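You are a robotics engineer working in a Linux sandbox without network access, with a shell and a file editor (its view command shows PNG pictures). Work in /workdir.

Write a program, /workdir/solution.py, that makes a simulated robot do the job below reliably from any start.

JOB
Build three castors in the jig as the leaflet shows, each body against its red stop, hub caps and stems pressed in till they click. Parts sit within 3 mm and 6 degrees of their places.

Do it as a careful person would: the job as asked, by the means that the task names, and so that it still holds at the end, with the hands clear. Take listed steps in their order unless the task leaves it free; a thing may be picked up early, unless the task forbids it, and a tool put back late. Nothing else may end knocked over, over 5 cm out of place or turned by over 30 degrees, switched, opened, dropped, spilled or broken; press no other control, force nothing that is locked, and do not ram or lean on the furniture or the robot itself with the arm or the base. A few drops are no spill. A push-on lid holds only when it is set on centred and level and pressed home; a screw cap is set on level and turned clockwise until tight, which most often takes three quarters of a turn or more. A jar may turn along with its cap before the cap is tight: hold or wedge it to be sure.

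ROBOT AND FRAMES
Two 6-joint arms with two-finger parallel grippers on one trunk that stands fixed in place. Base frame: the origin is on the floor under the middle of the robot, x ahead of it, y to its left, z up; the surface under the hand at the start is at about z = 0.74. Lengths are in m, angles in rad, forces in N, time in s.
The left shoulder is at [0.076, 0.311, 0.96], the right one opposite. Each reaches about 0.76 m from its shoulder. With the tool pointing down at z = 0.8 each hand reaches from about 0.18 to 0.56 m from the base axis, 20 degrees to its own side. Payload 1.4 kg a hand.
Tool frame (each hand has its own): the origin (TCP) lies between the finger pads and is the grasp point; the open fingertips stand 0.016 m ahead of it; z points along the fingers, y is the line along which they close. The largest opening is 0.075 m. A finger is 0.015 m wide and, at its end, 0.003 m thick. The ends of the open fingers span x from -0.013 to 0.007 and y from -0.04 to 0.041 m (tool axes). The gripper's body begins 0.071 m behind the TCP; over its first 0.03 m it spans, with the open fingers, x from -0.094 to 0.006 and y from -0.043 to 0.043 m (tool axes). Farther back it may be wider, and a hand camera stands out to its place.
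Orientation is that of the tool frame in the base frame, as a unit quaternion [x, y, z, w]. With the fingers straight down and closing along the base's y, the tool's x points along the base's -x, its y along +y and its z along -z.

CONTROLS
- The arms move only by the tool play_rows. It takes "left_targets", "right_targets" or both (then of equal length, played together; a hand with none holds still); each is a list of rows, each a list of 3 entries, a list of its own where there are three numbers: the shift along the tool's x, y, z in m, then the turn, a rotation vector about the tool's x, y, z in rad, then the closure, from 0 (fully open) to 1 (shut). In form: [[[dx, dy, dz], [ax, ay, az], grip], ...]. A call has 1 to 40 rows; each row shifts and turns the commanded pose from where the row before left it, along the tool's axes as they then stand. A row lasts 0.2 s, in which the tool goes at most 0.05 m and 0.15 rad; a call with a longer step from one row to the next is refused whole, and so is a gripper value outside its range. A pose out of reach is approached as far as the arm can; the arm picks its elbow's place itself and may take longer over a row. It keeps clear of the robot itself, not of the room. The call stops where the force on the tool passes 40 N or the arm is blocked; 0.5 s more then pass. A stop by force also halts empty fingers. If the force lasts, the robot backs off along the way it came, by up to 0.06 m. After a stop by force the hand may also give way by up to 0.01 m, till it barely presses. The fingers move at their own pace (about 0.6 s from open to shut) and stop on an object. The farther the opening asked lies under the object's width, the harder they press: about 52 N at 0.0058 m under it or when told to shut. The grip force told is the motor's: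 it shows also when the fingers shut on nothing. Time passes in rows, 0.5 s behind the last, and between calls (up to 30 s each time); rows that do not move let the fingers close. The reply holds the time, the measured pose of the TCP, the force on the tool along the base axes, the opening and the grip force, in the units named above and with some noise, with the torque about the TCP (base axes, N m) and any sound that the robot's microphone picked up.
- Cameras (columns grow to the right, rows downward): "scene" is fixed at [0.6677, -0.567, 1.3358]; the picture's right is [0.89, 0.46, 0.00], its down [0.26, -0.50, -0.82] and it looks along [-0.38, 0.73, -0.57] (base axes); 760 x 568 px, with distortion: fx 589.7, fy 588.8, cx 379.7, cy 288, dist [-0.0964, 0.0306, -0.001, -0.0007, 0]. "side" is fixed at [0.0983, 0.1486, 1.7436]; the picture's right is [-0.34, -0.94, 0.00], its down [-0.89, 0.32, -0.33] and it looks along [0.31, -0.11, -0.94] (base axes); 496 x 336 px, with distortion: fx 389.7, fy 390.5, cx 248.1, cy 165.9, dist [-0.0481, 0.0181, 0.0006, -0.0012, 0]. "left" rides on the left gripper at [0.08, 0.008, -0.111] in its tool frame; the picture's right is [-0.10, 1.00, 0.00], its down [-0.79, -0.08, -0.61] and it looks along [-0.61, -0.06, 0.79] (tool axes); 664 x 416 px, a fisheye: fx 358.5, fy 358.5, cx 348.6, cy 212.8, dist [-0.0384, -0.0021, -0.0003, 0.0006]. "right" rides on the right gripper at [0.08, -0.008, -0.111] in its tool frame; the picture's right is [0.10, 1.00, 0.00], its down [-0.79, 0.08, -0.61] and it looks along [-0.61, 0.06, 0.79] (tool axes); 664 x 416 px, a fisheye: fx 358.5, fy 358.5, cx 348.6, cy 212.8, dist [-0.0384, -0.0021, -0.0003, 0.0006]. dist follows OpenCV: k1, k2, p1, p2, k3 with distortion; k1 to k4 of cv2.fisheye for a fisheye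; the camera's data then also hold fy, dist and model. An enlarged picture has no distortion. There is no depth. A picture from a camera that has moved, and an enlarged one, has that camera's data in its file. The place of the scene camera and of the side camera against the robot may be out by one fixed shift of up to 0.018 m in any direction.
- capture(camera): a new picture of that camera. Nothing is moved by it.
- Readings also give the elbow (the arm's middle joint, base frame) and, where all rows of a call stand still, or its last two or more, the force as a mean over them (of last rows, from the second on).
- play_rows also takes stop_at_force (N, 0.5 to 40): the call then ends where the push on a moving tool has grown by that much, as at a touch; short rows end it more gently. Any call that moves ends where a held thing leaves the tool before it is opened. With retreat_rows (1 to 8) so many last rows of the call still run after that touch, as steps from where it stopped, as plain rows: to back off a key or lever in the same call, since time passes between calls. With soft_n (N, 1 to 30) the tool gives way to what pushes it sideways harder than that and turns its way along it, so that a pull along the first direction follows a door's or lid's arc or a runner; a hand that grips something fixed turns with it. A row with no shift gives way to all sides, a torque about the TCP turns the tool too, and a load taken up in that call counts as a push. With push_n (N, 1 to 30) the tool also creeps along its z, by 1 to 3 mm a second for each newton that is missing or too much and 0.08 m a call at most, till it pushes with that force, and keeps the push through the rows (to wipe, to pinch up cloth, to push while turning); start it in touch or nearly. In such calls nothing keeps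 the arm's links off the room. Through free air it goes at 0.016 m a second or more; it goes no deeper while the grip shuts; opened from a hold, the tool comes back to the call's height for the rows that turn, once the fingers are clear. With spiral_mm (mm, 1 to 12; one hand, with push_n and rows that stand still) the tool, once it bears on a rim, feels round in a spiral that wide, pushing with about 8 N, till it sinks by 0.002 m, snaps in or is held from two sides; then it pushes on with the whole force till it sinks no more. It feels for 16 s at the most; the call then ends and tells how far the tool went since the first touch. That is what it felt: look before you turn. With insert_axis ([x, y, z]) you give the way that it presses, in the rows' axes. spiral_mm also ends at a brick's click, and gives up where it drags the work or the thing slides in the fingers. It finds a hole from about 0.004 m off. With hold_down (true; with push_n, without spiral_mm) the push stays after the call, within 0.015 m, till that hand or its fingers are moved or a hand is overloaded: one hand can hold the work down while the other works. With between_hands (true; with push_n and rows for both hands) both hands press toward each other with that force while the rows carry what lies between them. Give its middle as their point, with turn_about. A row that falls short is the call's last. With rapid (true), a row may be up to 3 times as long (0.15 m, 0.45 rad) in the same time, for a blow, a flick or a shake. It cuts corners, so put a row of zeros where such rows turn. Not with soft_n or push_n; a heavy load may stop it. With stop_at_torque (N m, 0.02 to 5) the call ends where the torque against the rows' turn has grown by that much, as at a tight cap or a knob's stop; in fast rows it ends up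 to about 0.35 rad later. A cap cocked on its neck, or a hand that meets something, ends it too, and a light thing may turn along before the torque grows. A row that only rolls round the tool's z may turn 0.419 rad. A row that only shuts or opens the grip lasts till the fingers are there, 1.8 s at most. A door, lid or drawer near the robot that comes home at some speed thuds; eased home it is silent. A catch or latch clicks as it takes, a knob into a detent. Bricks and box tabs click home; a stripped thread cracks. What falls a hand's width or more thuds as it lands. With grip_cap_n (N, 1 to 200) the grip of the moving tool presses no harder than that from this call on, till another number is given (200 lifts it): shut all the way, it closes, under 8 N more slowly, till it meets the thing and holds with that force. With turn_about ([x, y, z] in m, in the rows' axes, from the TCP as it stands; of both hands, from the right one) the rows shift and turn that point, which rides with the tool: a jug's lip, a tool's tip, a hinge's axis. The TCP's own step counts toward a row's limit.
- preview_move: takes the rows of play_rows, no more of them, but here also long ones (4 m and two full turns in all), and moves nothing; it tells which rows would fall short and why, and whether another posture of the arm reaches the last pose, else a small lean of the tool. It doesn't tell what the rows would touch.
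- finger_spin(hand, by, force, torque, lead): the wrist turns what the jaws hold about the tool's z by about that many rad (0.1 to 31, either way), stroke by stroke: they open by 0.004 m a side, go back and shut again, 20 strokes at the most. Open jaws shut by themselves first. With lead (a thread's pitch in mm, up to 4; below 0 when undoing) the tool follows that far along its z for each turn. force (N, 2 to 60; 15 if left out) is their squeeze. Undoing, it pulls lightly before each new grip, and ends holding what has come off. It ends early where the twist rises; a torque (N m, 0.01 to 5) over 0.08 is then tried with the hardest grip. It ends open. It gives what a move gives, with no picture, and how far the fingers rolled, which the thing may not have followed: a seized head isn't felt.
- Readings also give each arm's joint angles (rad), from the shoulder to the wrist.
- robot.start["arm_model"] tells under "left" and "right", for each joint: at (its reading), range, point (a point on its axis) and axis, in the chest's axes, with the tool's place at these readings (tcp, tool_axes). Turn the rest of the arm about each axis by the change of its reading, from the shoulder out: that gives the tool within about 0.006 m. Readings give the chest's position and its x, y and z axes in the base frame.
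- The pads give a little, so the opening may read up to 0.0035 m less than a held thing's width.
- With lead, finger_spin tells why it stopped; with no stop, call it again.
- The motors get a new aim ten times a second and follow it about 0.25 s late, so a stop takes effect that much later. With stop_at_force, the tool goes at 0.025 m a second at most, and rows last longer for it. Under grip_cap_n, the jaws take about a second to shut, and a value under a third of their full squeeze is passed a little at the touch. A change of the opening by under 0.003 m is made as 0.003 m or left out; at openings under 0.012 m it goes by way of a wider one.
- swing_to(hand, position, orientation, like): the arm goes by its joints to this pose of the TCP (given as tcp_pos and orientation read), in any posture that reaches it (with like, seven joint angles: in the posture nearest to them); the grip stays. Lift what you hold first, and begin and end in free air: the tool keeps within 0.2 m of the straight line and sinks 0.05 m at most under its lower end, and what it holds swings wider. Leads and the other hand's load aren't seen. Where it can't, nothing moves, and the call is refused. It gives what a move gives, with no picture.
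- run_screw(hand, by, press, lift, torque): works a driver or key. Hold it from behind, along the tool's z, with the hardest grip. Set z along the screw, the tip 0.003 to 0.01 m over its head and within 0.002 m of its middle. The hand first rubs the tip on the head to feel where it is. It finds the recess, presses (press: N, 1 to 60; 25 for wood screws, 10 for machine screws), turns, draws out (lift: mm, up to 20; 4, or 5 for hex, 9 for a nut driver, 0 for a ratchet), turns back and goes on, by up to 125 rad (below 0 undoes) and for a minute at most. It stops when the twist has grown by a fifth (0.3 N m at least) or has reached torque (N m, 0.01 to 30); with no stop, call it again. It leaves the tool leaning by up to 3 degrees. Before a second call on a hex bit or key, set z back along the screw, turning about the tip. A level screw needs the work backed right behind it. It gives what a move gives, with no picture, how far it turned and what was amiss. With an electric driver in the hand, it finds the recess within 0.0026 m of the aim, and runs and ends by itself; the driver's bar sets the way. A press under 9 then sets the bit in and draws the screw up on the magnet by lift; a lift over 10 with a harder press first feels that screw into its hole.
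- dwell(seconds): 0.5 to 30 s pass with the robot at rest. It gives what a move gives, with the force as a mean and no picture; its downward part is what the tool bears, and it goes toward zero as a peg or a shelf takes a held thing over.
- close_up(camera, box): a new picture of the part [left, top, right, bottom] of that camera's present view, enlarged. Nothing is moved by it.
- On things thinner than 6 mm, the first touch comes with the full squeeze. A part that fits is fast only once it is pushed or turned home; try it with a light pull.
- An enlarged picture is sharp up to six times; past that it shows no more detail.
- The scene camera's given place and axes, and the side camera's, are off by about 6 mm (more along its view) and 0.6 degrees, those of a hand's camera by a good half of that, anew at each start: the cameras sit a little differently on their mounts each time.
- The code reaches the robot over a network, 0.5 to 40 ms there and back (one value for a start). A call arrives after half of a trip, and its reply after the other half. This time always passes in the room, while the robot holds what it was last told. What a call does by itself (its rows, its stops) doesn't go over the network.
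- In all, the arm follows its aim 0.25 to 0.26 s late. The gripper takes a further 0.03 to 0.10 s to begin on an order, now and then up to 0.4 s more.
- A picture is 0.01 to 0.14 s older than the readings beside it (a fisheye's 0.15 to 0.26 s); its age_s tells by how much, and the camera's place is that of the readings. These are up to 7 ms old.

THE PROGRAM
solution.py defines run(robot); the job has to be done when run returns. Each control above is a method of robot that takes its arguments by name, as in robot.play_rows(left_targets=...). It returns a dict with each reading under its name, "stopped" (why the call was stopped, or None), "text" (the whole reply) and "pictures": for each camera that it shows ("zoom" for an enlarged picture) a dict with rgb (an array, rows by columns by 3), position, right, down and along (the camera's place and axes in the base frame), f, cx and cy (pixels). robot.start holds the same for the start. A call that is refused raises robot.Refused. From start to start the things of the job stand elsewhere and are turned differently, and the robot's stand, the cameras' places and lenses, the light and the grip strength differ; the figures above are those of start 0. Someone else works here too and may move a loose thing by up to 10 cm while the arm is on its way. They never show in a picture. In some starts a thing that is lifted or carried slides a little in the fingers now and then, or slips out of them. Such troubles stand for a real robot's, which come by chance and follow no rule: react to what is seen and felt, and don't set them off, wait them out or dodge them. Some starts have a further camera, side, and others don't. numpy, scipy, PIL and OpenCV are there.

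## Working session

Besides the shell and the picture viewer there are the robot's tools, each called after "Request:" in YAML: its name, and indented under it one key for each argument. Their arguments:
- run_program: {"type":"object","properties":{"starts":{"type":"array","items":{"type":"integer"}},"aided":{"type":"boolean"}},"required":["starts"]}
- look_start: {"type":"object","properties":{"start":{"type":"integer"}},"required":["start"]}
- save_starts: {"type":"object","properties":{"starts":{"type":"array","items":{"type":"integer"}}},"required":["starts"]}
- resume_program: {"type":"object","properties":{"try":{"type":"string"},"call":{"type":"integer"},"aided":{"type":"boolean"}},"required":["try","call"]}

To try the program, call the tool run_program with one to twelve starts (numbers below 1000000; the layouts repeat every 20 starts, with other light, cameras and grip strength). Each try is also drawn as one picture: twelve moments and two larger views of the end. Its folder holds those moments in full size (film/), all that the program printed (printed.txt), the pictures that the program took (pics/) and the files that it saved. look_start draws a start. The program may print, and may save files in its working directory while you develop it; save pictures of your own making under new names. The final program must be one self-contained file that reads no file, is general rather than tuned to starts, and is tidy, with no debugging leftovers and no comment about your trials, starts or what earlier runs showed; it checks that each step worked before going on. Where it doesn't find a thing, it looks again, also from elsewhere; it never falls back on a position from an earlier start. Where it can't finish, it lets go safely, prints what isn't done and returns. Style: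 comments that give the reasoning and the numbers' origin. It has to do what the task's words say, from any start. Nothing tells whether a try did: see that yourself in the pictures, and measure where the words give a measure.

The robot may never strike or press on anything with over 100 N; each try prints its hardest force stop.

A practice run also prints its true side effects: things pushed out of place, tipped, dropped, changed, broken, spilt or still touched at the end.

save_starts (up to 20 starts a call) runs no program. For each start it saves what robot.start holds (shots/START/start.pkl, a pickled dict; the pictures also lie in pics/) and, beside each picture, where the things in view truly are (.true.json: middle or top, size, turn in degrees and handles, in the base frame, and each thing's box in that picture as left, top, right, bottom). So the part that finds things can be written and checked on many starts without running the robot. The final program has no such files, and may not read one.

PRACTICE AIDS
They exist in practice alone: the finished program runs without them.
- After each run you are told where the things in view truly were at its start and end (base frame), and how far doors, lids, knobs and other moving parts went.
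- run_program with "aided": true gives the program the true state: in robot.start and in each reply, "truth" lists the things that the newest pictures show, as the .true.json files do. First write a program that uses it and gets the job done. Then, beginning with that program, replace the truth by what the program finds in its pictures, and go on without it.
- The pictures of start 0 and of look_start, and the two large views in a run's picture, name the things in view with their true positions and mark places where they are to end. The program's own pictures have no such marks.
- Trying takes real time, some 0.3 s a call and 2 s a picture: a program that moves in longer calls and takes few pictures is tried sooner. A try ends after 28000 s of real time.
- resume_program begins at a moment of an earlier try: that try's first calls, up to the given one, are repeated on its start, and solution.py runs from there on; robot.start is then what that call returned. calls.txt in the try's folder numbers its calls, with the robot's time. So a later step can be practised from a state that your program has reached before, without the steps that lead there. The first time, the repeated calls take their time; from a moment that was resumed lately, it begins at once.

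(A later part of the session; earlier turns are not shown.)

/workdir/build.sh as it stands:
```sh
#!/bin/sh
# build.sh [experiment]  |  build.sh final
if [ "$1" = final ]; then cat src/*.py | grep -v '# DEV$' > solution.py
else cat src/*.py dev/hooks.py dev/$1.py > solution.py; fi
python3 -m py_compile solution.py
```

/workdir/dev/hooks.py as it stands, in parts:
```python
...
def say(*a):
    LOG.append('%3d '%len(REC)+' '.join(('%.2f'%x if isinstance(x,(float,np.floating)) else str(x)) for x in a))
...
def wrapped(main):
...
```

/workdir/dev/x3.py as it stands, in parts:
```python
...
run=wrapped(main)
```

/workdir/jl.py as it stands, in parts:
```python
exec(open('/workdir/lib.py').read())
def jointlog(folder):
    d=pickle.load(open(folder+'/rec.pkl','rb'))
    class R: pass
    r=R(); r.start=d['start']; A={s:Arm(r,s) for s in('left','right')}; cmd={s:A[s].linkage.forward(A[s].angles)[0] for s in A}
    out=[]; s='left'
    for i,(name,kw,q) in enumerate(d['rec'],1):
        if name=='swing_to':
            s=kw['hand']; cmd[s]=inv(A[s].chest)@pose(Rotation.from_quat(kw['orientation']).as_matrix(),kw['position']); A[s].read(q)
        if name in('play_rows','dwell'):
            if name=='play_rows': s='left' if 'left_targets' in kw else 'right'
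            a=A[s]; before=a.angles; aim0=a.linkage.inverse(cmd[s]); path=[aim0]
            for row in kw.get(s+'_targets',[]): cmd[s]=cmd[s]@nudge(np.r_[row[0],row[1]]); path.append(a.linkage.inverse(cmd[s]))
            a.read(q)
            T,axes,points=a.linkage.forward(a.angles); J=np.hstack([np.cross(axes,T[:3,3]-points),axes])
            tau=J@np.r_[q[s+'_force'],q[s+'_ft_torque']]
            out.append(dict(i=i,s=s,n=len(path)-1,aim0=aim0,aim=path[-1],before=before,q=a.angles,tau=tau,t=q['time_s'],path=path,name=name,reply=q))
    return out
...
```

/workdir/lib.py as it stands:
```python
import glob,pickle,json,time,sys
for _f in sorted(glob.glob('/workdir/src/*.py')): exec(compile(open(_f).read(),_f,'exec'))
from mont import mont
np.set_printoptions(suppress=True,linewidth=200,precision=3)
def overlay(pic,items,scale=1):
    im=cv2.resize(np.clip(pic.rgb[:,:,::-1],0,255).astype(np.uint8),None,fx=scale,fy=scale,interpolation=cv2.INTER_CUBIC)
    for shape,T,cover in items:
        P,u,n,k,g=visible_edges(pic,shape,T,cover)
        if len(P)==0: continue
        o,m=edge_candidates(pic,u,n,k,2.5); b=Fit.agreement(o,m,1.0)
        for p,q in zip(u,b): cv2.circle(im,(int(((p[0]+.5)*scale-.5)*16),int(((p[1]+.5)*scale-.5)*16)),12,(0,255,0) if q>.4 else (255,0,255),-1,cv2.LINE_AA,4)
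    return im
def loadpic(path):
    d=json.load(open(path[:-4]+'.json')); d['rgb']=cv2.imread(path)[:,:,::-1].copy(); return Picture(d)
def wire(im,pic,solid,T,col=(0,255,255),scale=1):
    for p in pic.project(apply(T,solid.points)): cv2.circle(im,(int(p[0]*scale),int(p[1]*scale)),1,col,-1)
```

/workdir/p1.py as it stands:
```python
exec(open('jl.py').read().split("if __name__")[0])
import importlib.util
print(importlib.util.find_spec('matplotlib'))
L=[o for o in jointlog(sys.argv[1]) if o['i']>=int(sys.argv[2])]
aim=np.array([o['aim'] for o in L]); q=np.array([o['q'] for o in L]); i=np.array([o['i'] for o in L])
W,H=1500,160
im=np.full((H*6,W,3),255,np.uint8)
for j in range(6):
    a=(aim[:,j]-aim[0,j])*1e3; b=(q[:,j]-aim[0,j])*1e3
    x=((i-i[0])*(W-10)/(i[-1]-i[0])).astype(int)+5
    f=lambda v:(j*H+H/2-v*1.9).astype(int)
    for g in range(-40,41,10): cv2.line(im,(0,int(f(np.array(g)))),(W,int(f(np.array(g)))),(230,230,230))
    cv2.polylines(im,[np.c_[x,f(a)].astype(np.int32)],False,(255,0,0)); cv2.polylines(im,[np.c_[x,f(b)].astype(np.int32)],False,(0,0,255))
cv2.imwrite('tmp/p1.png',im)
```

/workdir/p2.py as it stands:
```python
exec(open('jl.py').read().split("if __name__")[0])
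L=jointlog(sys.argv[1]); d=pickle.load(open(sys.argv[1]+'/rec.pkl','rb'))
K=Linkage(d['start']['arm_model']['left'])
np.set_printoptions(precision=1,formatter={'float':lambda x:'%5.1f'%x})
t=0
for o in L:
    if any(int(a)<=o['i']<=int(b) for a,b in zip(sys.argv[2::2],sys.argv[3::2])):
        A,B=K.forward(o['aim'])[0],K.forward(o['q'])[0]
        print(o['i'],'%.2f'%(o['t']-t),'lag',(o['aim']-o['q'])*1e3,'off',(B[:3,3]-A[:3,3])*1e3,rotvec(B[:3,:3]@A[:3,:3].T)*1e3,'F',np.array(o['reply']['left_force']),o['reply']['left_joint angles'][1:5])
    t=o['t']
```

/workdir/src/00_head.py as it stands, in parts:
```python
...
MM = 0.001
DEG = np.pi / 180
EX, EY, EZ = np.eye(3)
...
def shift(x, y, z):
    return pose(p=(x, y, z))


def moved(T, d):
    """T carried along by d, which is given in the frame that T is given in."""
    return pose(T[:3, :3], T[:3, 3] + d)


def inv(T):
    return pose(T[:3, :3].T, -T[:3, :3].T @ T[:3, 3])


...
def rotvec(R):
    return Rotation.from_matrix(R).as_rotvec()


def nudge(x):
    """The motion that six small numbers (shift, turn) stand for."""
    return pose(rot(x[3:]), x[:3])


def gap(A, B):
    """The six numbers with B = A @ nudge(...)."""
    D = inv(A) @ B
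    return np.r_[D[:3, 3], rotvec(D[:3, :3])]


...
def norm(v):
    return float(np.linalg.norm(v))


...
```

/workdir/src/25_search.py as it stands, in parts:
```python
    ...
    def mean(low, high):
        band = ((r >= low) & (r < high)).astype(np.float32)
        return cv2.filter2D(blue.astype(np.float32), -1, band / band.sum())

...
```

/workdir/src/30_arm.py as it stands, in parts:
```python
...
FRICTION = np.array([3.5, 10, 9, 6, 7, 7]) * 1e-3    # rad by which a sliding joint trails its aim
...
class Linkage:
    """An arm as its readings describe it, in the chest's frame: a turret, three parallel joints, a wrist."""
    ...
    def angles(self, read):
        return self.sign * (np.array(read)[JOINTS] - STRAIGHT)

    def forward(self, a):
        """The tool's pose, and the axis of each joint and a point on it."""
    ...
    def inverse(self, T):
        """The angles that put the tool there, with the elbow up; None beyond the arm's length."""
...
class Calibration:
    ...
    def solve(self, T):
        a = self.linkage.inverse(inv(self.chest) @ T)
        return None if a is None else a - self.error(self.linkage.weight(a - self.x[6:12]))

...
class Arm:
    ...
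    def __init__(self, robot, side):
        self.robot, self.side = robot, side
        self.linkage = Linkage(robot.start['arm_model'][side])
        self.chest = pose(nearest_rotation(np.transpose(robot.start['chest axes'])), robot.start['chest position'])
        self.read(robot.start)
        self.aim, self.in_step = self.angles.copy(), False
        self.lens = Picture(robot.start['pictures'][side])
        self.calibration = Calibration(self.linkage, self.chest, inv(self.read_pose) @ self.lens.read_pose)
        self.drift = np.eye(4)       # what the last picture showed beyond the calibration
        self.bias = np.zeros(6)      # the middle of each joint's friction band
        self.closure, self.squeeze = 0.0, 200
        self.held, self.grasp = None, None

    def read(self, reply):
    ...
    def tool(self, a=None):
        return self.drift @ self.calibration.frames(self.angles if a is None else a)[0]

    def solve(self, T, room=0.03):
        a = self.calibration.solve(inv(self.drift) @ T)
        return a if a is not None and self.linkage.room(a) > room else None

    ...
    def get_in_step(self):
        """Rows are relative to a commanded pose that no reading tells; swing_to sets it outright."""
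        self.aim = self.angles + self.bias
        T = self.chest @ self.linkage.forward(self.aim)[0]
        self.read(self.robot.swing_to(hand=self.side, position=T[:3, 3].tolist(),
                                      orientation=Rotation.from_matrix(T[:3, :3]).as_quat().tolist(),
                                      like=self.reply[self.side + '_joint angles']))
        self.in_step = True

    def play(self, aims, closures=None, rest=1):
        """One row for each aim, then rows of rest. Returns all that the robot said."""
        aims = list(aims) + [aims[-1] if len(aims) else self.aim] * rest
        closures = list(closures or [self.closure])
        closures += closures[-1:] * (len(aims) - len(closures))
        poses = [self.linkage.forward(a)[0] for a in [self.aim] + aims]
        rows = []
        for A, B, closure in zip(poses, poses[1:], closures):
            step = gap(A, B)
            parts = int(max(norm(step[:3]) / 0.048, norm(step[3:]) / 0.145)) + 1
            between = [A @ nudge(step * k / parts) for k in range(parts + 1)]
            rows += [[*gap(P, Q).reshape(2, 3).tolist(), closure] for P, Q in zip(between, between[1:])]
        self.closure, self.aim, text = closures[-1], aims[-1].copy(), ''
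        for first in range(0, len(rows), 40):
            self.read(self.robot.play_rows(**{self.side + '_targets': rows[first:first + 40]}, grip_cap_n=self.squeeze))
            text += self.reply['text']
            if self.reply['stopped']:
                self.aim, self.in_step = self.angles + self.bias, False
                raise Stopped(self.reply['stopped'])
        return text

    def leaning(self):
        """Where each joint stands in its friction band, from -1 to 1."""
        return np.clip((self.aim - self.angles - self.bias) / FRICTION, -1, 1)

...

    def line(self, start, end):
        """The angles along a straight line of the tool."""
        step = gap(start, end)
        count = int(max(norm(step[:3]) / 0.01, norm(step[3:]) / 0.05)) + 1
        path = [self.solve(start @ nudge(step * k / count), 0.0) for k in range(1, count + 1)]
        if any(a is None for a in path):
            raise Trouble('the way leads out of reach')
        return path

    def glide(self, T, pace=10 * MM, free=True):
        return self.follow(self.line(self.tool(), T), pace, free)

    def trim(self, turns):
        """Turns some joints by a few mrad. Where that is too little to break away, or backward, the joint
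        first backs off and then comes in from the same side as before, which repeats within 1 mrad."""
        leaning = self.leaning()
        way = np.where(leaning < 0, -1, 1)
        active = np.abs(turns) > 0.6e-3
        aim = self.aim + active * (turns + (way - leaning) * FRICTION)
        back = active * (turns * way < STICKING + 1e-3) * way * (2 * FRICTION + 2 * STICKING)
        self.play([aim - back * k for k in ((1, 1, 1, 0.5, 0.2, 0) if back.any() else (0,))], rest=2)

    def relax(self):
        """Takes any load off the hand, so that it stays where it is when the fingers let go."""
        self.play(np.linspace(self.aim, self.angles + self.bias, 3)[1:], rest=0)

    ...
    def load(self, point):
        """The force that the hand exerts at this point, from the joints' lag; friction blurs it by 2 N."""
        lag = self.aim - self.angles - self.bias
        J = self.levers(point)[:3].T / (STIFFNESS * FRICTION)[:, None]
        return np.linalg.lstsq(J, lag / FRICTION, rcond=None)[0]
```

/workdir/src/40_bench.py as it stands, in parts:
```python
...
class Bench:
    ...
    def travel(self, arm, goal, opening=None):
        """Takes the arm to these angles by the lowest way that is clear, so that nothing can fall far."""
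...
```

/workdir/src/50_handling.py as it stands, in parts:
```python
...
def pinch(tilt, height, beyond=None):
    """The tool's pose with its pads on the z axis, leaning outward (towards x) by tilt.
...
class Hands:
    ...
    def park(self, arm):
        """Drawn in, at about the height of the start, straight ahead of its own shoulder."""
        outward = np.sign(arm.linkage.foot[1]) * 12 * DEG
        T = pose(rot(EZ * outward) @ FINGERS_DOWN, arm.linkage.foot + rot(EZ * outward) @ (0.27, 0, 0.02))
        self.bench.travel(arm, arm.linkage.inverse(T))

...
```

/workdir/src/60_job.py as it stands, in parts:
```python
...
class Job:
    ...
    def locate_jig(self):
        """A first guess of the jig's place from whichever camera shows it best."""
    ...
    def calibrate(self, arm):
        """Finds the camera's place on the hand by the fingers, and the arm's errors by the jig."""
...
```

```bash
cd /workdir && grep MARK runs/011_start0/log.txt | tr '\n' ';'; echo; python3 p2.py runs/011_start0 8 88 | cut -c1-108 | awk 'NR%4==1 || (NR>48&&NR<60)';  python3 p2.py runs/011_start0 88 148 | cut -c1-108 | awk 'NR%2==1'
```

```text
  8 MARK tiny; 32 MARK rise; 57 MARK fall; 62 MARK 0.1; 87 MARK cycles 5;107 MARK cycles 12;127 MARK cycles 30;
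8 2.30 lag [  1.7   6.2  14.5 -11.2  -8.5   3.0] off [  1.9   0.1   6.2] [  5.2 -11.9  -2.6] F [ -0.6  -0.5 
12 0.90 lag [  1.8   6.0  13.9 -10.8  -8.4   2.9] off [  1.8   0.1   5.9] [  5.3 -11.4  -2.6] F [ -0.5  -0.2
16 0.90 lag [  1.3   5.5  13.5 -11.0  -6.6   3.0] off [  1.6   0.1   5.6] [  4.0  -9.8  -2.7] F [  1.0   0.5
20 0.90 lag [  1.1   5.0  13.3 -10.8  -6.7   3.0] off [  1.6   0.2   5.4] [  4.3  -9.3  -2.5] F [ -0.3  -0.5
24 0.90 lag [  1.2   4.7  13.1 -10.9  -6.7   3.0] off [  1.5   0.2   5.2] [  4.5  -8.8  -2.5] F [  0.1  -0.5
28 1.00 lag [  1.1   4.9  11.9 -10.3  -6.7   3.0] off [  1.3   0.3   5.0] [  4.6  -8.5  -2.4] F [  0.0  -0.4
32 0.90 lag [  1.5   5.0  11.5 -10.7  -6.6   3.0] off [  1.1   0.2   4.9] [  4.8  -7.7  -2.8] F [ -0.4  -0.2
36 0.90 lag [  1.1  -9.0   2.6   0.9  -5.9   2.8] off [  0.7   0.4  -3.1] [  7.9   3.0  -2.4] F [ -0.7   1.3
40 0.90 lag [  1.2  -8.7   2.9   1.0  -5.9   2.8] off [  0.8   0.3  -2.9] [  7.7   2.4  -2.5] F [  0.0  -0.2
44 0.90 lag [  0.7  -9.2   3.9   0.3  -6.1   2.9] off [  0.9   0.6  -2.8] [  8.0   2.6  -2.0] F [ -1.9   1.0
48 1.00 lag [  0.8  -9.2   4.1   0.5  -6.1   2.8] off [  1.0   0.5  -2.7] [  7.8   2.2  -2.1] F [ -2.1  -0.5
52 0.90 lag [  0.7  -8.9   4.4   0.6  -6.1   2.8] off [  1.1   0.5  -2.6] [  7.6   1.6  -2.0] F [  0.2  -0.2
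56 0.90 lag [  0.8  -9.2   5.6  -0.0  -6.1   2.9] off [  1.2   0.4  -2.4] [  7.4   1.2  -2.2] F [  0.0   0.1
57 0.90 lag [  0.8  -8.6   5.1   0.3  -6.1   2.8] off [  1.2   0.4  -2.3] [  7.3   0.9  -2.2] F [ -0.6   1.1
58 1.90 lag [  0.2   5.1  11.8  -7.4  -6.3   2.9] off [  2.1   0.4   5.1] [  3.2 -11.0  -1.5] F [  0.6  -0.8
59 8.30 lag [  0.0   4.4  11.5  -7.3  -5.4   2.9] off [  2.0   0.4   4.7] [  2.7  -9.9  -1.5] F [ -0.5  -0.3
60 8.40 lag [  0.2   3.8  11.6  -7.5  -5.3   2.9] off [  1.9   0.3   4.5] [  2.8  -9.2  -1.8] F [ -1.1   0.0
61 8.30 lag [  0.1   3.3  11.2  -7.5  -5.3   2.9] off [  1.8   0.4   4.2] [  3.2  -8.5  -1.7] F [ -1.3   0.7
62 8.30 lag [ -0.1   3.0  10.7  -7.8  -5.4   2.9] off [  1.6   0.5   3.9] [  3.6  -7.5  -1.5] F [ -0.6   0.2
63 1.90 lag [ -1.2 -10.1  -6.3   4.0  -5.1   2.9] off [ -0.6   1.8  -5.9] [  9.5   9.9  -0.5] F [ -0.1  -0.1
64 0.90 lag [ -0.8 -10.4  -5.8   3.8  -5.2   2.5] off [ -0.6   1.6  -5.9] [  9.5   9.9  -0.5] F [ -1.0   0.5
65 1.00 lag [ -1.2 -10.3  -5.7   3.8  -5.1   2.9] off [ -0.4   1.8  -5.7] [  9.5   9.7  -0.4] F [  0.3   0.3
66 0.90 lag [ -0.6 -10.4  -5.1   3.6  -5.1   2.5] off [ -0.4   1.5  -5.7] [  9.3   9.4  -0.6] F [ -0.4  -0.5
68 0.90 lag [ -0.7 -10.7  -4.2   2.7  -5.1   2.4] off [ -0.4   1.5  -5.5] [  9.4   9.7  -0.4] F [ -0.9  -0.7
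72 1.00 lag [  0.7 -10.3  -3.9   3.3  -5.4   2.4] off [ -0.4   0.9  -5.3] [  9.2   8.3  -1.8] F [ -1.7  -0.9
76 0.90 lag [  0.7 -10.5  -2.5   2.9  -5.4   2.4] off [ -0.2   0.8  -5.0] [  8.9   7.6  -1.9] F [  0.3   0.1
80 0.90 lag [  0.0  -9.8  -2.5   2.3  -4.9   2.3] off [ -0.2   1.0  -4.7] [  8.4   7.7  -1.2] F [ -0.1  -0.5
84 0.90 lag [  1.0  -9.5  -2.3   2.4  -5.3   2.4] off [ -0.2   0.7  -4.5] [  8.6   6.9  -2.1] F [  0.2   0.0
88 1.70 lag [  0.3   0.8   7.6  -7.0  -5.3   0.9] off [  0.7   0.6   2.2] [  4.5  -3.1   0.0] F [  0.9  -0.3
88 1.70 lag [  0.3   0.8   7.6  -7.0  -5.3   0.9] off [  0.7   0.6   2.2] [  4.5  -3.1   0.0] F [  0.9  -0.3
90 1.80 lag [  0.1   1.0  11.6 -10.1  -5.4   2.9] off [  1.1   0.7   3.3] [  4.7  -4.2  -1.6] F [  2.4  -1.1
92 1.70 lag [  0.6   0.7  10.1  -9.4  -5.2   0.8] off [  0.8   0.4   2.8] [  4.4  -3.1  -0.2] F [  0.5  -0.3
94 1.70 lag [  0.6   0.9  10.0  -6.6  -5.2   0.8] off [  1.4   0.2   2.9] [  3.5  -5.8  -0.2] F [  1.1  -0.2
96 1.70 lag [  0.3   1.1  10.3  -9.4  -5.2   2.8] off [  0.9   0.6   3.0] [  4.8  -3.6  -1.9] F [  1.7   0.1
98 1.70 lag [ -0.4   1.0  14.7 -12.0  -4.8   2.8] off [  1.5   0.6   4.1] [  3.8  -5.2  -1.1] F [  1.6  -0.4
100 1.70 lag [ -0.1   1.2  11.7  -8.1  -5.4   0.9] off [  1.6   0.4   3.5] [  3.5  -6.3   0.4] F [  0.5  -1.
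102 1.80 lag [  0.5   0.8  11.5 -10.0  -5.2   0.9] off [  1.0   0.4   3.2] [  4.2  -3.9  -0.1] F [  0.2  -0.
104 1.70 lag [  0.7   1.4   9.9  -8.1  -5.1   0.9] off [  1.0   0.3   3.1] [  3.8  -4.7  -0.3] F [  1.7  -0.
106 1.70 lag [ -1.2   2.2   6.0  -8.4  -5.0   2.9] off [  0.2   1.5   2.3] [  5.4  -1.5  -0.4] F [  1.7  -0.
108 3.20 lag [ -0.0   1.7  10.0 -10.1  -5.4   0.9] off [  0.7   0.7   3.1] [  4.6  -3.2   0.4] F [  1.4  -0.
110 3.10 lag [  0.3   1.9  10.9 -14.1  -5.3   0.9] off [  0.0   0.9   3.4] [  5.5  -0.6   0.1] F [  2.1  -0.
112 3.10 lag [  0.3   2.3   7.7 -14.6  -5.3   0.9] off [ -0.9   1.2   2.7] [  6.6   2.6   0.1] F [ -1.3   0.
114 3.20 lag [ -0.4   3.7  -4.1 -10.2  -4.8   2.8] off [ -2.9   2.2   0.2] [  8.6   8.3  -1.2] F [  2.6  -0.
116 3.10 lag [ -1.1   7.3  -1.9 -13.8  -3.0   2.8] off [ -2.9   2.2   2.3] [  6.3   6.8  -1.0] F [  2.3  -1.
118 3.10 lag [ -0.2  12.0  -1.2 -14.9  -3.4   0.9] off [ -2.8   1.7   4.4] [  4.8   2.7   0.1] F [  1.7   0.
120 3.10 lag [  0.4  14.9  -1.9 -14.5  -3.2   0.9] off [ -2.9   1.5   5.4] [  3.7   0.4  -0.6] F [  1.8  -0.
122 3.10 lag [ -0.4  17.2  -6.7 -15.5  -3.5   1.0] off [ -4.1   2.3   5.1] [  5.2   3.5   0.2] F [  2.6  -1.
124 3.10 lag [ -0.4  20.7 -15.2 -11.7  -3.5   0.9] off [ -5.2   2.7   4.3] [  5.6   4.6   0.3] F [  2.2  -1.
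126 3.20 lag [ -0.2  22.3 -12.9 -16.8  -3.5   0.9] off [ -5.7   2.8   5.5] [  5.9   5.7   0.1] F [  1.8  -1.
128 6.70 lag [  1.5  25.7 -23.6  -7.1  -3.6   1.0] off [ -6.4   2.3   4.2] [  5.2   3.5  -1.6] F [  1.6  -1.
130 6.70 lag [  2.5  26.3 -16.4 -11.1  -3.2   0.8] off [ -5.6   1.5   6.3] [  3.6   0.0  -2.5] F [  2.2  -0.
132 6.80 lag [  5.3  27.8 -25.3  -7.9  -3.3  -3.1] off [ -7.5   0.8   4.6] [  4.1   4.0  -1.5] F [  2.6  -0.
134 6.70 lag [  7.3  27.8 -21.6  -6.2  -3.3  -4.2] off [ -6.5  -0.6   5.6] [  2.0  -1.0  -2.5] F [  0.9  -0.
136 6.70 lag [ 10.7  27.9 -23.9  -3.5  -3.5  -8.0] off [ -7.0  -2.1   5.1] [  1.1  -1.4  -2.1] F [  0.5  -0.
138 6.70 lag [ 13.7  28.6 -25.0  -2.5  -3.5 -10.1] off [ -7.5  -3.3   5.1] [  0.4  -1.9  -3.1] F [  0.9  -0.
140 6.70 lag [ 16.9  28.2 -28.7   1.1  -3.8 -13.1] off [ -8.1  -4.7   4.0] [  0.1  -1.5  -3.3] F [  0.8   0.
142 6.70 lag [ 19.7  28.8 -27.3   0.1  -5.1 -15.2] off [ -8.3  -5.7   4.6] [  0.5  -2.8  -3.8] F [  0.8   0.
144 6.70 lag [ 21.7  29.2 -30.7   5.5  -5.1 -17.1] off [ -8.3  -6.7   4.0] [ -0.9  -5.0  -3.9] F [  1.1  -0.
146 6.70 lag [ 23.7  29.1 -29.0   6.2  -5.1 -20.2] off [ -8.0  -7.9   4.4] [ -2.4  -7.0  -2.9] F [  0.4   0.
```

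```bash
cd /workdir && sed -i 's/^def jointlog(folder):/def jointlog(folder,rs=None,rt=None):/; s/cmd\[s\]=cmd\[s\]@nudge(np.r_\[row\[0\],row\[1\]\])/cmd[s]=cmd[s]@nudge(np.r_[row[0] if rs is None else np.round(row[0],rs),row[1] if rt is None else np.round(row[1],rt)])/' jl.py && cat > p5.py <<'EOF'
exec(open('jl.py').read().split("if __name__")[0])
np.set_printoptions(precision=1,formatter={'float':lambda x:'%5.1f'%x})
for rs,rt in((None,None),(4,None),(4,4),(4,3),(5,5),(5,4),(3,3)):
    for run,lo,step in(('runs/011_start0',88,2),('runs/010_start0',20,1)):
        L=[o for o in jointlog(run,rs,rt) if o['i']>=lo][::step]
        lag=np.array([o['aim']-o['q'] for o in L])*1e3
        print(rs,rt,run[5:8],'mean',lag.mean(0),'sd',lag.std(0))
EOF
python3 p5.py
```

```text
None None 011 mean [  4.1  13.1  -5.4  -8.4  -4.4  -2.0] sd [  7.3  12.0  15.8   5.7   0.9   6.4]
None None 010 mean [ -1.3  -6.5   6.5  -2.4   1.6   1.6] sd [  1.8   7.6   8.7   5.9   3.0   3.4]
4 None 011 mean [ -0.5  -0.0   6.9  -7.3  -3.3   2.5] sd [  1.3   4.2   3.2   2.2   2.2   2.0]
4 None 010 mean [ -1.0  -1.5   1.8  -2.8   1.5   1.3] sd [  1.7   6.2   5.5   5.3   2.9   3.3]
4 4 011 mean [ -0.4  -0.1   6.9  -7.3  -3.4   2.5] sd [  1.3   4.2   3.2   2.2   2.2   2.0]
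4 4 010 mean [ -1.5  -2.2   2.8  -3.8   2.9   1.7] sd [  1.8   6.4   6.3   6.0   3.5   3.6]
4 3 011 mean [  2.4   4.0   0.3  -5.1  -2.5   7.4] sd [  1.3   4.2   3.3   2.2   2.2   2.0]
4 3 010 mean [  2.2   4.4  -8.4   3.0   2.1   8.8] sd [  1.9   6.6   5.3   6.2   4.6   6.6]
5 5 011 mean [  3.9  13.1  -5.1  -8.6  -4.4  -1.8] sd [  6.4  12.3  15.7   5.1   0.9   5.6]
5 5 010 mean [ -1.4  -6.4   5.1  -1.1   1.5   1.7] sd [  1.8   7.5   8.3   5.6   3.0   3.4]
5 4 011 mean [  3.9  13.0  -5.1  -8.7  -4.4  -1.7] sd [  6.4  12.3  15.7   5.1   0.9   5.6]
5 4 010 mean [ -2.0  -7.2   6.3  -2.3   3.0   2.1] sd [  1.9   7.9   9.3   6.5   3.6   3.7]Traceback (most recent call last):
  File "/workdir/p5.py", line 6, in <module>
    lag=np.array([o['aim']-o['q'] for o in L])*1e3
                  ~~~~~~~~^~~~~~~
TypeError: unsupported operand type(s) for -: 'NoneType' and 'float'
```

```bash
cd /workdir && cat > p5.py <<'EOF'
exec(open('jl.py').read().split("if __name__")[0])
np.set_printoptions(precision=1,formatter={'float':lambda x:'%5.1f'%x})
d=pickle.load(open('runs/011_start0/rec.pkl','rb')); K=Linkage(d['start']['arm_model']['left'])
for o in [o for o in jointlog('runs/011_start0',4,4) if o['i']>=88][::2]:
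    A,B=K.forward(o['aim'])[0],K.forward(o['q'])[0]
    print(o['i'],(o['aim']-o['q'])*1e3,'off',(B[:3,3]-A[:3,3])*1e3,rotvec(B[:3,:3]@A[:3,:3].T)*1e3)
for i in (88,89,108,109,128,129): print(i,np.array(d['rec'][i-1][1]['left_targets'][0][:2]).ravel().tolist())
EOF
python3 p5.py
```

```text
88 [  0.9   2.8   3.0  -4.6  -5.4   0.4] off [  0.1   0.5   1.8] [  4.6  -2.9  -0.0]
90 [  0.6   3.0   7.0  -7.7  -5.5   2.4] off [  0.5   0.6   2.9] [  4.8  -4.1  -1.7]
92 [  1.2   2.8   5.5  -7.0  -5.3   0.3] off [  0.1   0.4   2.5] [  4.5  -3.0  -0.2]
94 [  1.2   2.9   5.4  -4.2  -5.3   0.3] off [  0.7   0.1   2.5] [  3.5  -5.6  -0.2]
96 [  0.9   3.1   5.7  -7.0  -5.4   2.3] off [  0.2   0.5   2.6] [  4.9  -3.5  -1.9]
98 [  0.2   3.0  10.1  -9.6  -4.9   2.3] off [  0.9   0.6   3.7] [  3.8  -5.0  -1.2]
100 [  0.5   3.3   7.1  -5.8  -5.6   0.4] off [  1.0   0.4   3.1] [  3.6  -6.2   0.4]
102 [  1.1   2.8   6.9  -7.6  -5.4   0.4] off [  0.4   0.3   2.8] [  4.3  -3.8  -0.2]
104 [  1.2   3.5   5.2  -5.7  -5.3   0.3] off [  0.4   0.2   2.7] [  3.9  -4.6  -0.3]
106 [ -0.6   4.2   1.4  -6.0  -5.2   2.4] off [ -0.4   1.4   2.0] [  5.5  -1.4  -0.5]
108 [  0.5   0.5   8.3  -7.4  -5.5   0.5] off [  0.7   0.5   2.3] [  4.7  -3.1   0.3]
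110 [  0.7  -2.4  12.1 -11.1  -5.4   0.6] off [  0.7   0.4   2.0] [  5.6  -0.4   0.0]
112 [  0.6  -5.2  11.7 -11.2  -5.4   0.6] off [  0.4   0.6   0.7] [  6.7   2.7   0.0]
114 [ -0.2  -7.1   2.8  -6.5  -4.8   2.6] off [ -0.9   1.4  -2.3] [  8.7   8.5  -1.2]
116 [ -0.9  -6.6   7.8  -9.7  -3.1   2.8] off [ -0.2   1.2  -0.8] [  6.4   7.0  -1.0]
118 [ -0.1  -5.1  11.3 -10.5  -3.5   1.0] off [  0.5   0.5   0.7] [  4.8   2.8   0.0]
120 [  0.4  -5.4  13.4  -9.7  -3.2   1.0] off [  1.1   0.0   1.2] [  3.8   0.5  -0.6]
122 [ -0.5  -6.2  11.4 -10.3  -3.5   1.2] off [  0.6   0.7   0.3] [  5.2   3.6   0.2]
124 [ -0.6  -5.9   5.7  -6.1  -3.5   1.2] off [  0.1   0.9  -1.0] [  5.6   4.7   0.2]
126 [ -0.6  -7.5  10.7 -10.7  -3.4   1.3] off [  0.2   0.8  -0.4] [  6.0   5.9   0.1]
128 [ -1.4  -3.4   1.3  -2.9  -2.9   3.8] off [ -0.1   1.4  -1.1] [  5.3   3.6  -1.7]
130 [ -2.9  -2.3   9.8  -8.6  -2.0   6.1] off [  1.0   1.6   1.5] [  3.6   0.2  -2.6]
132 [ -2.7  -0.1   2.2  -7.2  -1.4   4.7] off [ -0.6   1.9   0.4] [  4.2   4.2  -1.6]
134 [ -3.1   0.5   7.2  -7.2  -0.8   6.1] off [  0.8   1.5   2.0] [  2.0  -0.9  -2.6]
136 [ -2.3   1.2   6.1  -6.3  -0.5   4.7] off [  0.6   1.1   2.0] [  1.2  -1.3  -2.2]
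138 [ -1.9   2.6   6.2  -7.0   0.1   5.1] off [  0.5   0.9   2.6] [  0.5  -1.8  -3.1]
140 [ -1.2   2.9   3.7  -5.1   0.4   4.6] off [  0.1   0.6   2.1] [  0.2  -1.4  -3.4]
142 [ -0.9   4.1   6.2  -7.8  -0.3   5.0] off [  0.3   0.6   3.2] [  0.6  -2.7  -3.8]
144 [ -1.5   5.2   4.0  -4.1   0.2   5.5] off [  0.6   0.6   3.1] [ -0.8  -4.9  -3.9]
146 [ -1.9   5.8   6.7  -5.1   0.8   4.9] off [  1.2   0.5   4.1] [ -2.3  -6.8  -3.0]
88 [0.0011253263820173998, 0.00020553629097425086, 0.004661694473796829, 0.0, 0.0, 0.0]
89 [-0.0011253263820173443, -0.00020553629097433412, -0.004661694473796801, 0.0, 0.0, 0.0]
108 [0.00046888599250732854, 8.564012123929432e-05, 0.0019423726974153732, 0.0, 0.0, 0.0]
109 [-0.0011253263820174553, -0.00020553629097430637, -0.004661694473796857, 0.0, 0.0, 0.0]
128 [0.0001875543970029092, 3.425604849571773e-05, 0.0007769490789661382, 0.0, 0.0, 0.0]
129 [-0.0011253263820174553, -0.0002055362909742786, -0.004661694473796801, 0.0, 0.0, 0.0]
```

```bash
cd /workdir && python3 - <<'EOF'
s=open('src/30_arm.py').read()
old=s[s.index("        poses = [self.linkage.forward(a)[0] for a in [self.aim] + aims]"):s.index("        self.closure, self.aim, text = closures[-1]")]
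new='''        rows = []
        for aim, closure in zip(aims, closures):
            start = self.command
            step = gap(start, self.linkage.forward(aim)[0])
            parts = int(max(norm(step[:3]) / 0.047, norm(step[3:]) / 0.145)) + 1
            for k in range(1, parts + 1):
                # The robot takes four decimals of a row; what is rounded off goes into the next one.
                row = gap(self.command, start @ nudge(step * k / parts)).round(4) * (aim is not self.aim)
                self.command = self.command @ nudge(row)
                rows.append([*row.reshape(2, 3).tolist(), closure])
            self.aim = aim
'''
s=s.replace(old,new)
s=s.replace("""        T = self.chest @ self.linkage.forward(self.aim)[0]
        self.read(self.robot.swing_to(""","""        T = self.chest @ self.linkage.forward(self.aim)[0]
        T[:3, 3] = T[:3, 3].round(4)
        self.command = inv(self.chest) @ T
        self.read(self.robot.swing_to(""")
s=s.replace("self.aim, self.in_step = self.angles.copy(), False\n","self.aim, self.command, self.in_step = self.angles.copy(), None, False\n")
open('src/30_arm.py','w').write(s)
EOF
cat > dev/x3.py <<'EOF'
def rows(arm,steps,rest=1):
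    """Cartesian steps of the commanded pose in the chest frame"""
    T=arm.linkage.forward(arm.aim)[0]; aims=[]
    for d in steps: T=moved(T,np.array(d)*MM); aims.append(arm.linkage.inverse(T))
    arm.play(aims,rest=rest)
def main(robot):
    job=Job(robot); job.locate_jig(); B=job.bench
    for a in job.arms: a.get_in_step()
    arm=job.arms[0]
    job.hands.park(job.arms[1]); job.calibrate(arm)
    T=shift(0,0,0.10)@pinch(15*DEG,0.03)
    B.travel(arm,arm.solve(moved(T,EZ*0.03)),0.03); arm.glide(T)
    for j in range(6):
        say('MARK stair',j)
        e=np.eye(6)[j]
        for way,n in ((1,18),(-1,30),(1,30),(-1,18)):
            for k in range(n): arm.play([arm.aim+way*2e-3*e],rest=1)
    rows(arm,[(0,0,24/5)]*5)
    for n in (5,12,30):
        say('MARK cycles',n)
        for k in range(10): rows(arm,[(0,0,-24/n)]*n); rows(arm,[(0,0,24/5)]*5)
run=wrapped(main)
EOF
./build.sh x3
```

```text
(no output)
```

Request:
run_program:
  starts: [0]

```text
start 0: the program ran to its end; ended at 714 s after 645 calls; force stops 0; side effects: none; picture: runs/012_start0/film.png
truly, at the start (base frame, m): castor axle middle [0.306, 0.005, 0.78], turned -144.0 degrees; castor wheel middle [0.35, 0.415, 0.757], turned -90.0 degrees; castor wheel middle [0.35, 0.335, 0.757], turned -90.0 degrees; castor body middle [0.36, -0.062, 0.758], turned -90.0 degrees; castor axle middle [0.307, -0.147, 0.78], turned -175.0 degrees; castor wheel middle [0.43, 0.415, 0.757], turned -90.0 degrees; castor wheel middle [0.43, 0.335, 0.757], turned -90.0 degrees; castor body middle [0.45, -0.062, 0.758], turned -90.0 degrees; castor axle middle [0.528, -0.153, 0.78], turned -54.0 degrees; castor wheel middle [0.51, 0.415, 0.757], turned -90.0 degrees; castor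 wheel middle [0.51, 0.335, 0.757], turned -90.0 degrees; castor body middle [0.54, -0.062, 0.758], turned -90.0 degrees; hub cap middle [0.6, 0.19, 0.755], turned -90.0 degrees; castor stem middle [0.592, 0.406, 0.766], turned -90.0 degrees; hub cap middle [0.6, 0.13, 0.755], turned -90.0 degrees; castor stem middle [0.592, 0.351, 0.766], turned -90.0 degrees
truly, at the end (base frame, m): castor axle middle [0.306, 0.005, 0.78], turned -144.0 degrees; castor wheel middle [0.35, 0.415, 0.757], turned -90.0 degrees; castor wheel middle [0.35, 0.335, 0.757], turned -90.0 degrees; castor body middle [0.36, -0.062, 0.758], turned -90.0 degrees; castor axle middle [0.307, -0.147, 0.78], turned -175.0 degrees; castor wheel middle [0.43, 0.415, 0.757], turned -90.0 degrees; castor wheel middle [0.43, 0.335, 0.757], turned -90.0 degrees; castor body middle [0.45, -0.062, 0.758], turned -90.0 degrees; castor axle middle [0.528, -0.153, 0.78], turned -54.0 degrees; castor wheel middle [0.51, 0.415, 0.757], turned -90.0 degrees; castor wheel middle [0.51, 0.335, 0.757], turned -90.0 degrees; castor body middle [0.54, -0.062, 0.758], turned -90.0 degrees; hub cap middle [0.6, 0.19, 0.755], turned -90.0 degrees; castor stem middle [0.592, 0.406, 0.766], turned -90.0 degrees; hub cap middle [0.6, 0.13, 0.755], turned -90.0 degrees; castor stem middle [0.592, 0.351, 0.766], turned -90.0 degrees
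```

```bash
cd /workdir && grep MARK runs/012_start0/log.txt | tr '\n' ';'; echo; python3 p1.py runs/012_start0 9; python3 p2.py runs/012_start0 586 648 | cut -c1-100 | awk 'NR%2==1'
```

```text
  8 MARK stair 0;104 MARK stair 1;200 MARK stair 2;296 MARK stair 3;392 MARK stair 4;488 MARK stair 5;585 MARK cycles 5;605 MARK cycles 12;625 MARK cycles 30;
None
586 1.70 lag [ -0.6   1.0   9.4 -11.0  -1.8  -5.8] off [  0.3   0.3   2.7] [  0.4   0.1   6.6] F [  
588 1.70 lag [  0.6   1.6  13.1  -9.4  -2.1  -5.7] off [  1.5  -0.7   4.0] [ -1.3  -5.5   5.4] F [  
590 1.70 lag [  1.0   1.5  13.8 -12.8  -2.0  -5.8] off [  0.8  -0.7   4.1] [ -0.5  -2.9   5.1] F [  
592 1.70 lag [ -0.7   1.3   6.3  -8.1  -1.9  -5.8] off [  0.2   0.4   2.1] [  0.4  -0.1   6.7] F [  
594 1.70 lag [  0.8   1.4  15.4 -11.1  -2.0  -5.7] off [  1.7  -0.9   4.5] [ -1.5  -5.9   5.2] F [  
596 1.70 lag [ -0.8   1.5   8.0  -9.5  -1.9  -3.7] off [  0.3   0.4   2.6] [  0.8  -0.5   4.8] F [  
598 1.70 lag [ -0.6   1.3  13.4 -11.0  -1.8  -3.8] off [  1.4  -0.0   3.9] [ -0.5  -4.0   4.7] F [ -
600 1.80 lag [  1.4   1.9   6.9  -8.8  -1.8  -3.8] off [ -0.2  -0.4   2.5] [  0.7  -0.5   2.7] F [  
602 1.70 lag [ -1.0   1.9   8.7  -9.1  -2.0  -3.7] off [  0.7   0.4   3.0] [  0.3  -2.0   5.1] F [  
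604 1.70 lag [ -0.6   2.2  13.4 -13.6  -1.8  -3.7] off [  0.8   0.1   4.2] [  0.0  -2.4   4.6] F [  
606 3.10 lag [  1.1   1.7   8.5 -11.2  -1.9  -3.7] off [ -0.2  -0.3   2.8] [  1.2   0.3   3.0] F [  
608 3.10 lag [ -0.4   1.9  11.5 -11.3  -1.7  -3.8] off [  0.8   0.1   3.7] [ -0.1  -2.5   4.5] F [  
610 3.10 lag [ -0.6   1.8  15.5 -11.2  -1.8  -3.8] off [  1.9  -0.2   4.7] [ -1.4  -6.2   4.7] F [  
612 3.10 lag [  0.7   2.6  11.7 -11.5  -2.1  -3.7] off [  0.7  -0.4   4.0] [ -0.0  -3.3   3.3] F [  
614 3.10 lag [ -0.8   2.4  13.2 -11.8  -1.9  -3.7] off [  1.2   0.1   4.3] [ -0.5  -4.1   4.9] F [  
616 3.10 lag [ -0.3   2.5  13.8 -11.3  -1.7  -3.8] off [  1.4  -0.2   4.5] [ -1.1  -5.1   4.4] F [  
618 3.10 lag [ -1.0   2.8   8.7  -9.6  -1.9  -3.7] off [  0.6   0.4   3.3] [  0.2  -2.4   5.0] F [ -
620 3.10 lag [ -0.6   2.1   6.6  -9.3  -1.8  -3.8] off [ -0.0   0.4   2.4] [  0.9   0.0   4.7] F [  
622 3.10 lag [  0.4   2.6  10.1  -9.1  -2.2  -3.7] off [  0.9  -0.3   3.6] [ -0.2  -4.1   3.7] F [  
624 3.10 lag [  0.2   3.6   6.2  -9.3  -2.3  -3.6] off [ -0.1   0.2   3.0] [  1.0  -1.1   3.9] F [  
626 6.70 lag [  0.3   3.0   8.2 -11.0  -2.2  -3.7] off [ -0.1   0.1   3.2] [  1.1  -0.8   3.8] F [  
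628 6.80 lag [  0.5   3.2  10.1 -12.2  -2.2  -3.7] off [  0.2  -0.1   3.8] [  0.7  -1.7   3.7] F [  
630 6.70 lag [ -0.5   2.7  14.3 -10.9  -1.8  -3.8] off [  1.7  -0.2   4.7] [ -1.4  -6.1   4.6] F [  
632 6.80 lag [ -0.6   3.3   6.7  -8.6  -1.8  -2.8] off [  0.2   0.4   3.0] [  0.5  -1.8   3.7] F [  
634 6.70 lag [ -0.2   3.7   8.5  -8.1  -1.6  -2.8] off [  0.8  -0.0   3.7] [ -0.6  -4.3   3.3] F [  
636 6.80 lag [  0.4   3.9   8.6  -9.1  -2.2  -2.7] off [  0.6  -0.1   3.8] [  0.2  -3.9   2.8] F [  
638 6.70 lag [  0.9   4.7   8.5  -9.7  -2.0  -2.7] off [  0.3  -0.3   4.0] [ -0.0  -3.8   2.2] F [  
640 6.70 lag [ -0.2   3.3  14.0 -12.4  -1.6  -2.9] off [  1.2  -0.2   4.9] [ -0.9  -5.1   3.3] F [  
642 6.70 lag [  0.4   4.1   7.1  -8.8  -2.2  -2.7] off [  0.2   0.0   3.5] [  0.5  -3.0   2.8] F [  
644 6.70 lag [  0.4   4.1  10.4 -10.5  -2.2  -2.7] off [  0.7  -0.2   4.3] [ -0.0  -4.4   2.8] F [  
```

View /workdir/tmp/p1.png

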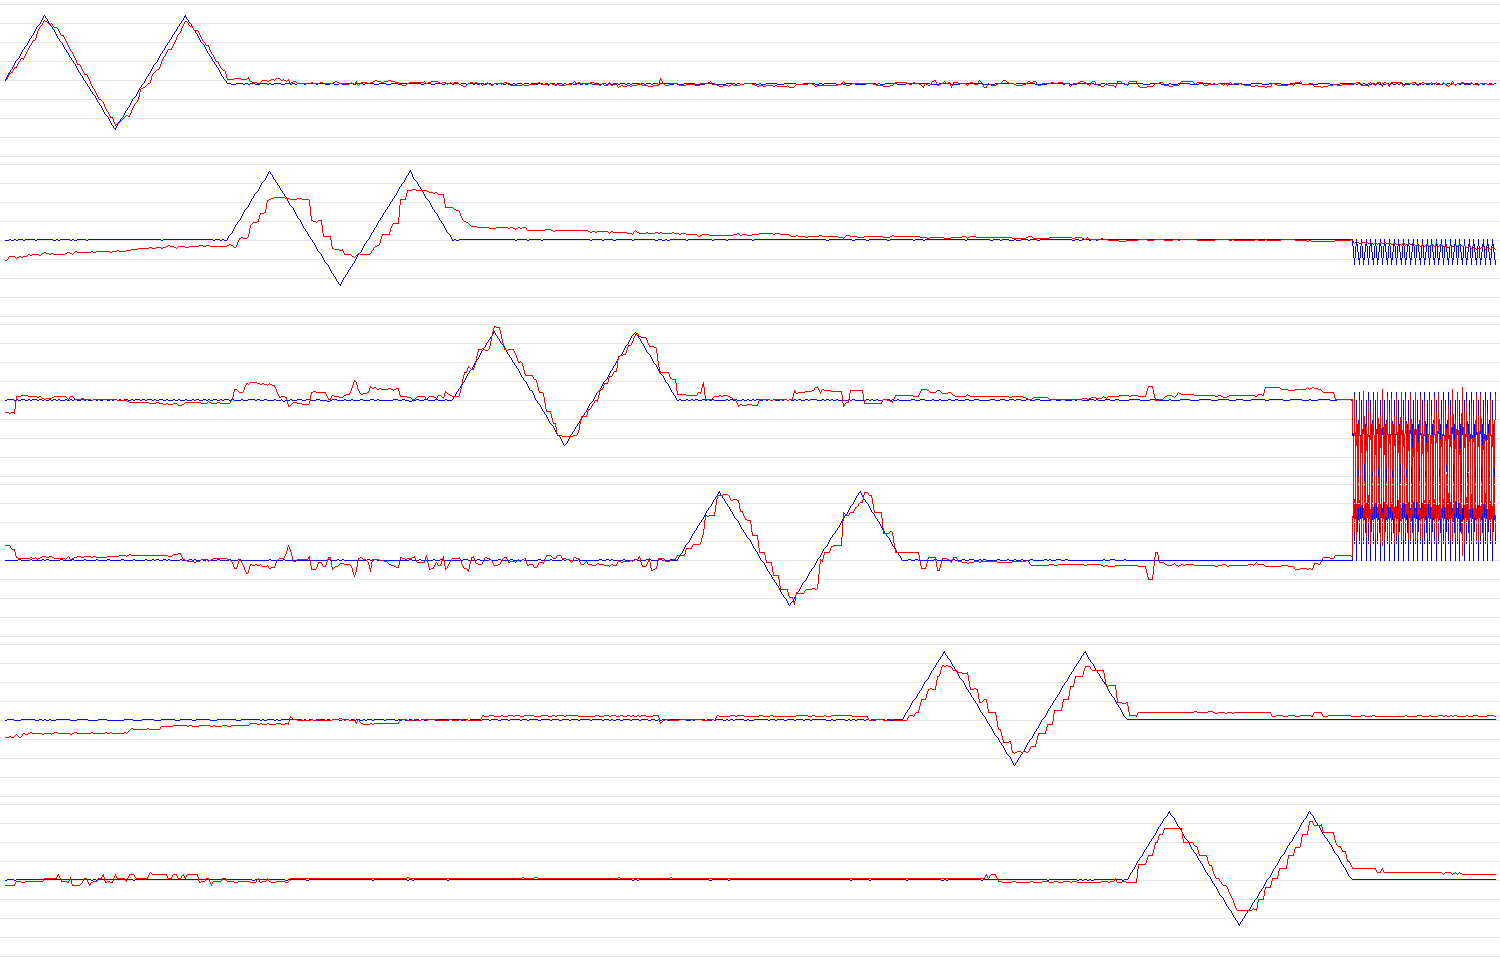

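```bash
cd /workdir && python3 - <<'EOF'
s=open('src/30_arm.py').read()
old=s[s.index("    def leaning(self):"):s.index("    def line(self, start, end):")]
new='''    @property
    def bias(self):
        return self.band.mean(0)

    def follow(self, path, pace=30 * MM, free=True, closure=None):
        """Goes through these angles at up to `pace` a row, each aim ahead of its joint by the friction."""
        path = np.array([self.angles, *path])
        # A joint's turn is counted as the way it takes the tool; the wrist's somewhat more, for the turn itself.
        way = np.r_[0, np.cumsum(np.abs(np.diff(path, axis=0) * [0.5, 0.45, 0.4, 0.3, 0.3, 0.25]).max(1) + 1e-9)]
        rows = int(way[-1] / pace * 1.5) + 2
        marks = way[-1] * (1 - np.cos(np.linspace(0, np.pi, rows + 1))) / 2
        points = np.column_stack([np.interp(marks, way, column) for column in path.T])
        lag, aims, slid = self.aim - self.angles, [], np.zeros(6)
        for before, point in zip(points, points[1:]):
            lag = np.clip(lag + (point - before) / 1.5e-3 * FRICTION, *self.band)
            slid = np.where(slid * (point - before) < 0, 0, slid) + point - before
            aims.append(point + lag)
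        text = self.play(aims, None if closure is None else [closure], rest=1)
        if free:
            # Friction changes with posture and load, so each joint that slid a good way tells it anew.
            self.band += 0.4 * np.array([slid < -0.012, slid > 0.012]) * np.clip(points[-1] - self.angles, -0.01, 0.01)
            self.band[1] = np.maximum(self.band[1], self.band[0])
        return text

'''
s=s.replace(old,new)
s=s.replace("        self.bias = np.zeros(6)      # the middle of each joint's friction band\n","        self.band = np.array([-FRICTION, FRICTION])    # each joint's lag when it slides either way\n")
old=s[s.index("    def trim(self, turns):"):s.index("    def relax(self):")]
s=s.replace(old,'')
open('src/30_arm.py','w').write(s)
EOF
cat > dev/x3.py <<'EOF'
def main(robot):
    job=Job(robot); job.locate_jig(); B=job.bench
    for a in job.arms: a.get_in_step()
    arm=job.arms[0]
    job.hands.park(job.arms[1]); job.calibrate(arm)
    rng=np.random.default_rng(0)
    def err(what,T):
        N=arm.tool(); a=arm.solve(T)
        say('E',what,*((N[:3,3]-T[:3,3])*1e3),*((arm.angles-a)*1e3),*(arm.band.ravel()*1e3))
    for y in(-0.09,0,0.09):
      for tilt,h in((15,0.07),(32,0.10),(15,0.12)):
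        T0=shift(0,y,h)@pinch(tilt*DEG,0.0)
        B.travel(arm,arm.solve(moved(T0,EZ*0.03)),0.03); arm.glide(T0,4*MM); err(0,T0)
        for k in range(8):
            T=moved(T0,np.r_[rng.uniform(-1.2,1.2,2),0]*MM); far=moved(T,EZ*(10 if k%2 else 16)*MM)
            arm.follow(arm.line(arm.tool(),far)+arm.line(far,T),4*MM); err(1+k%2,T)
            if k%2:
                T=moved(arm.tool(),-EZ*4*MM); arm.glide(T,1*MM,free=False); err(3,T)
            else:
                for r in range(3):
                    T=moved(T,-EZ*2*MM); arm.glide(T,1*MM,free=False); err(4+r,T)
run=wrapped(main)
EOF
./build.sh x3
```

```text
(no output)
```

Request:
run_program:
  starts: [0]

```text
start 0: the program ran to its end; ended at 604 s after 240 calls; force stops 0; side effects: none; picture: runs/013_start0/film.png
truly, at the start (base frame, m): castor axle middle [0.306, 0.005, 0.78], turned -144.0 degrees; castor wheel middle [0.35, 0.415, 0.757], turned -90.0 degrees; castor wheel middle [0.35, 0.335, 0.757], turned -90.0 degrees; castor body middle [0.36, -0.062, 0.758], turned -90.0 degrees; castor axle middle [0.307, -0.147, 0.78], turned -175.0 degrees; castor wheel middle [0.43, 0.415, 0.757], turned -90.0 degrees; castor wheel middle [0.43, 0.335, 0.757], turned -90.0 degrees; castor body middle [0.45, -0.062, 0.758], turned -90.0 degrees; castor axle middle [0.528, -0.153, 0.78], turned -54.0 degrees; castor wheel middle [0.51, 0.415, 0.757], turned -90.0 degrees; castor wheel middle [0.51, 0.335, 0.757], turned -90.0 degrees; castor body middle [0.54, -0.062, 0.758], turned -90.0 degrees; hub cap middle [0.6, 0.19, 0.755], turned -90.0 degrees; castor stem middle [0.592, 0.406, 0.766], turned -90.0 degrees; hub cap middle [0.6, 0.13, 0.755], turned -90.0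 degrees; castor stem middle [0.592, 0.351, 0.766], turned -90.0 degrees
truly, at the end (base frame, m): castor axle middle [0.306, 0.005, 0.78], turned -144.0 degrees; castor wheel middle [0.35, 0.415, 0.757], turned -90.0 degrees; castor wheel middle [0.35, 0.335, 0.757], turned -90.0 degrees; castor body middle [0.36, -0.062, 0.758], turned -90.0 degrees; castor axle middle [0.307, -0.147, 0.78], turned -175.0 degrees; castor wheel middle [0.43, 0.415, 0.757], turned -90.0 degrees; castor wheel middle [0.43, 0.335, 0.757], turned -90.0 degrees; castor body middle [0.45, -0.062, 0.758], turned -90.0 degrees; castor axle middle [0.528, -0.153, 0.78], turned -54.0 degrees; castor wheel middle [0.51, 0.415, 0.757], turned -90.0 degrees; castor wheel middle [0.51, 0.335, 0.757], turned -90.0 degrees; castor body middle [0.54, -0.062, 0.758], turned -90.0 degrees; hub cap middle [0.6, 0.19, 0.755], turned -90.0 degrees; castor stem middle [0.592, 0.406, 0.766], turned -90.0 degrees; hub cap middle [0.6, 0.13, 0.755], turned -90.0 degrees; castor stem middle [0.592, 0.351, 0.766], turned -90.0 degrees
```

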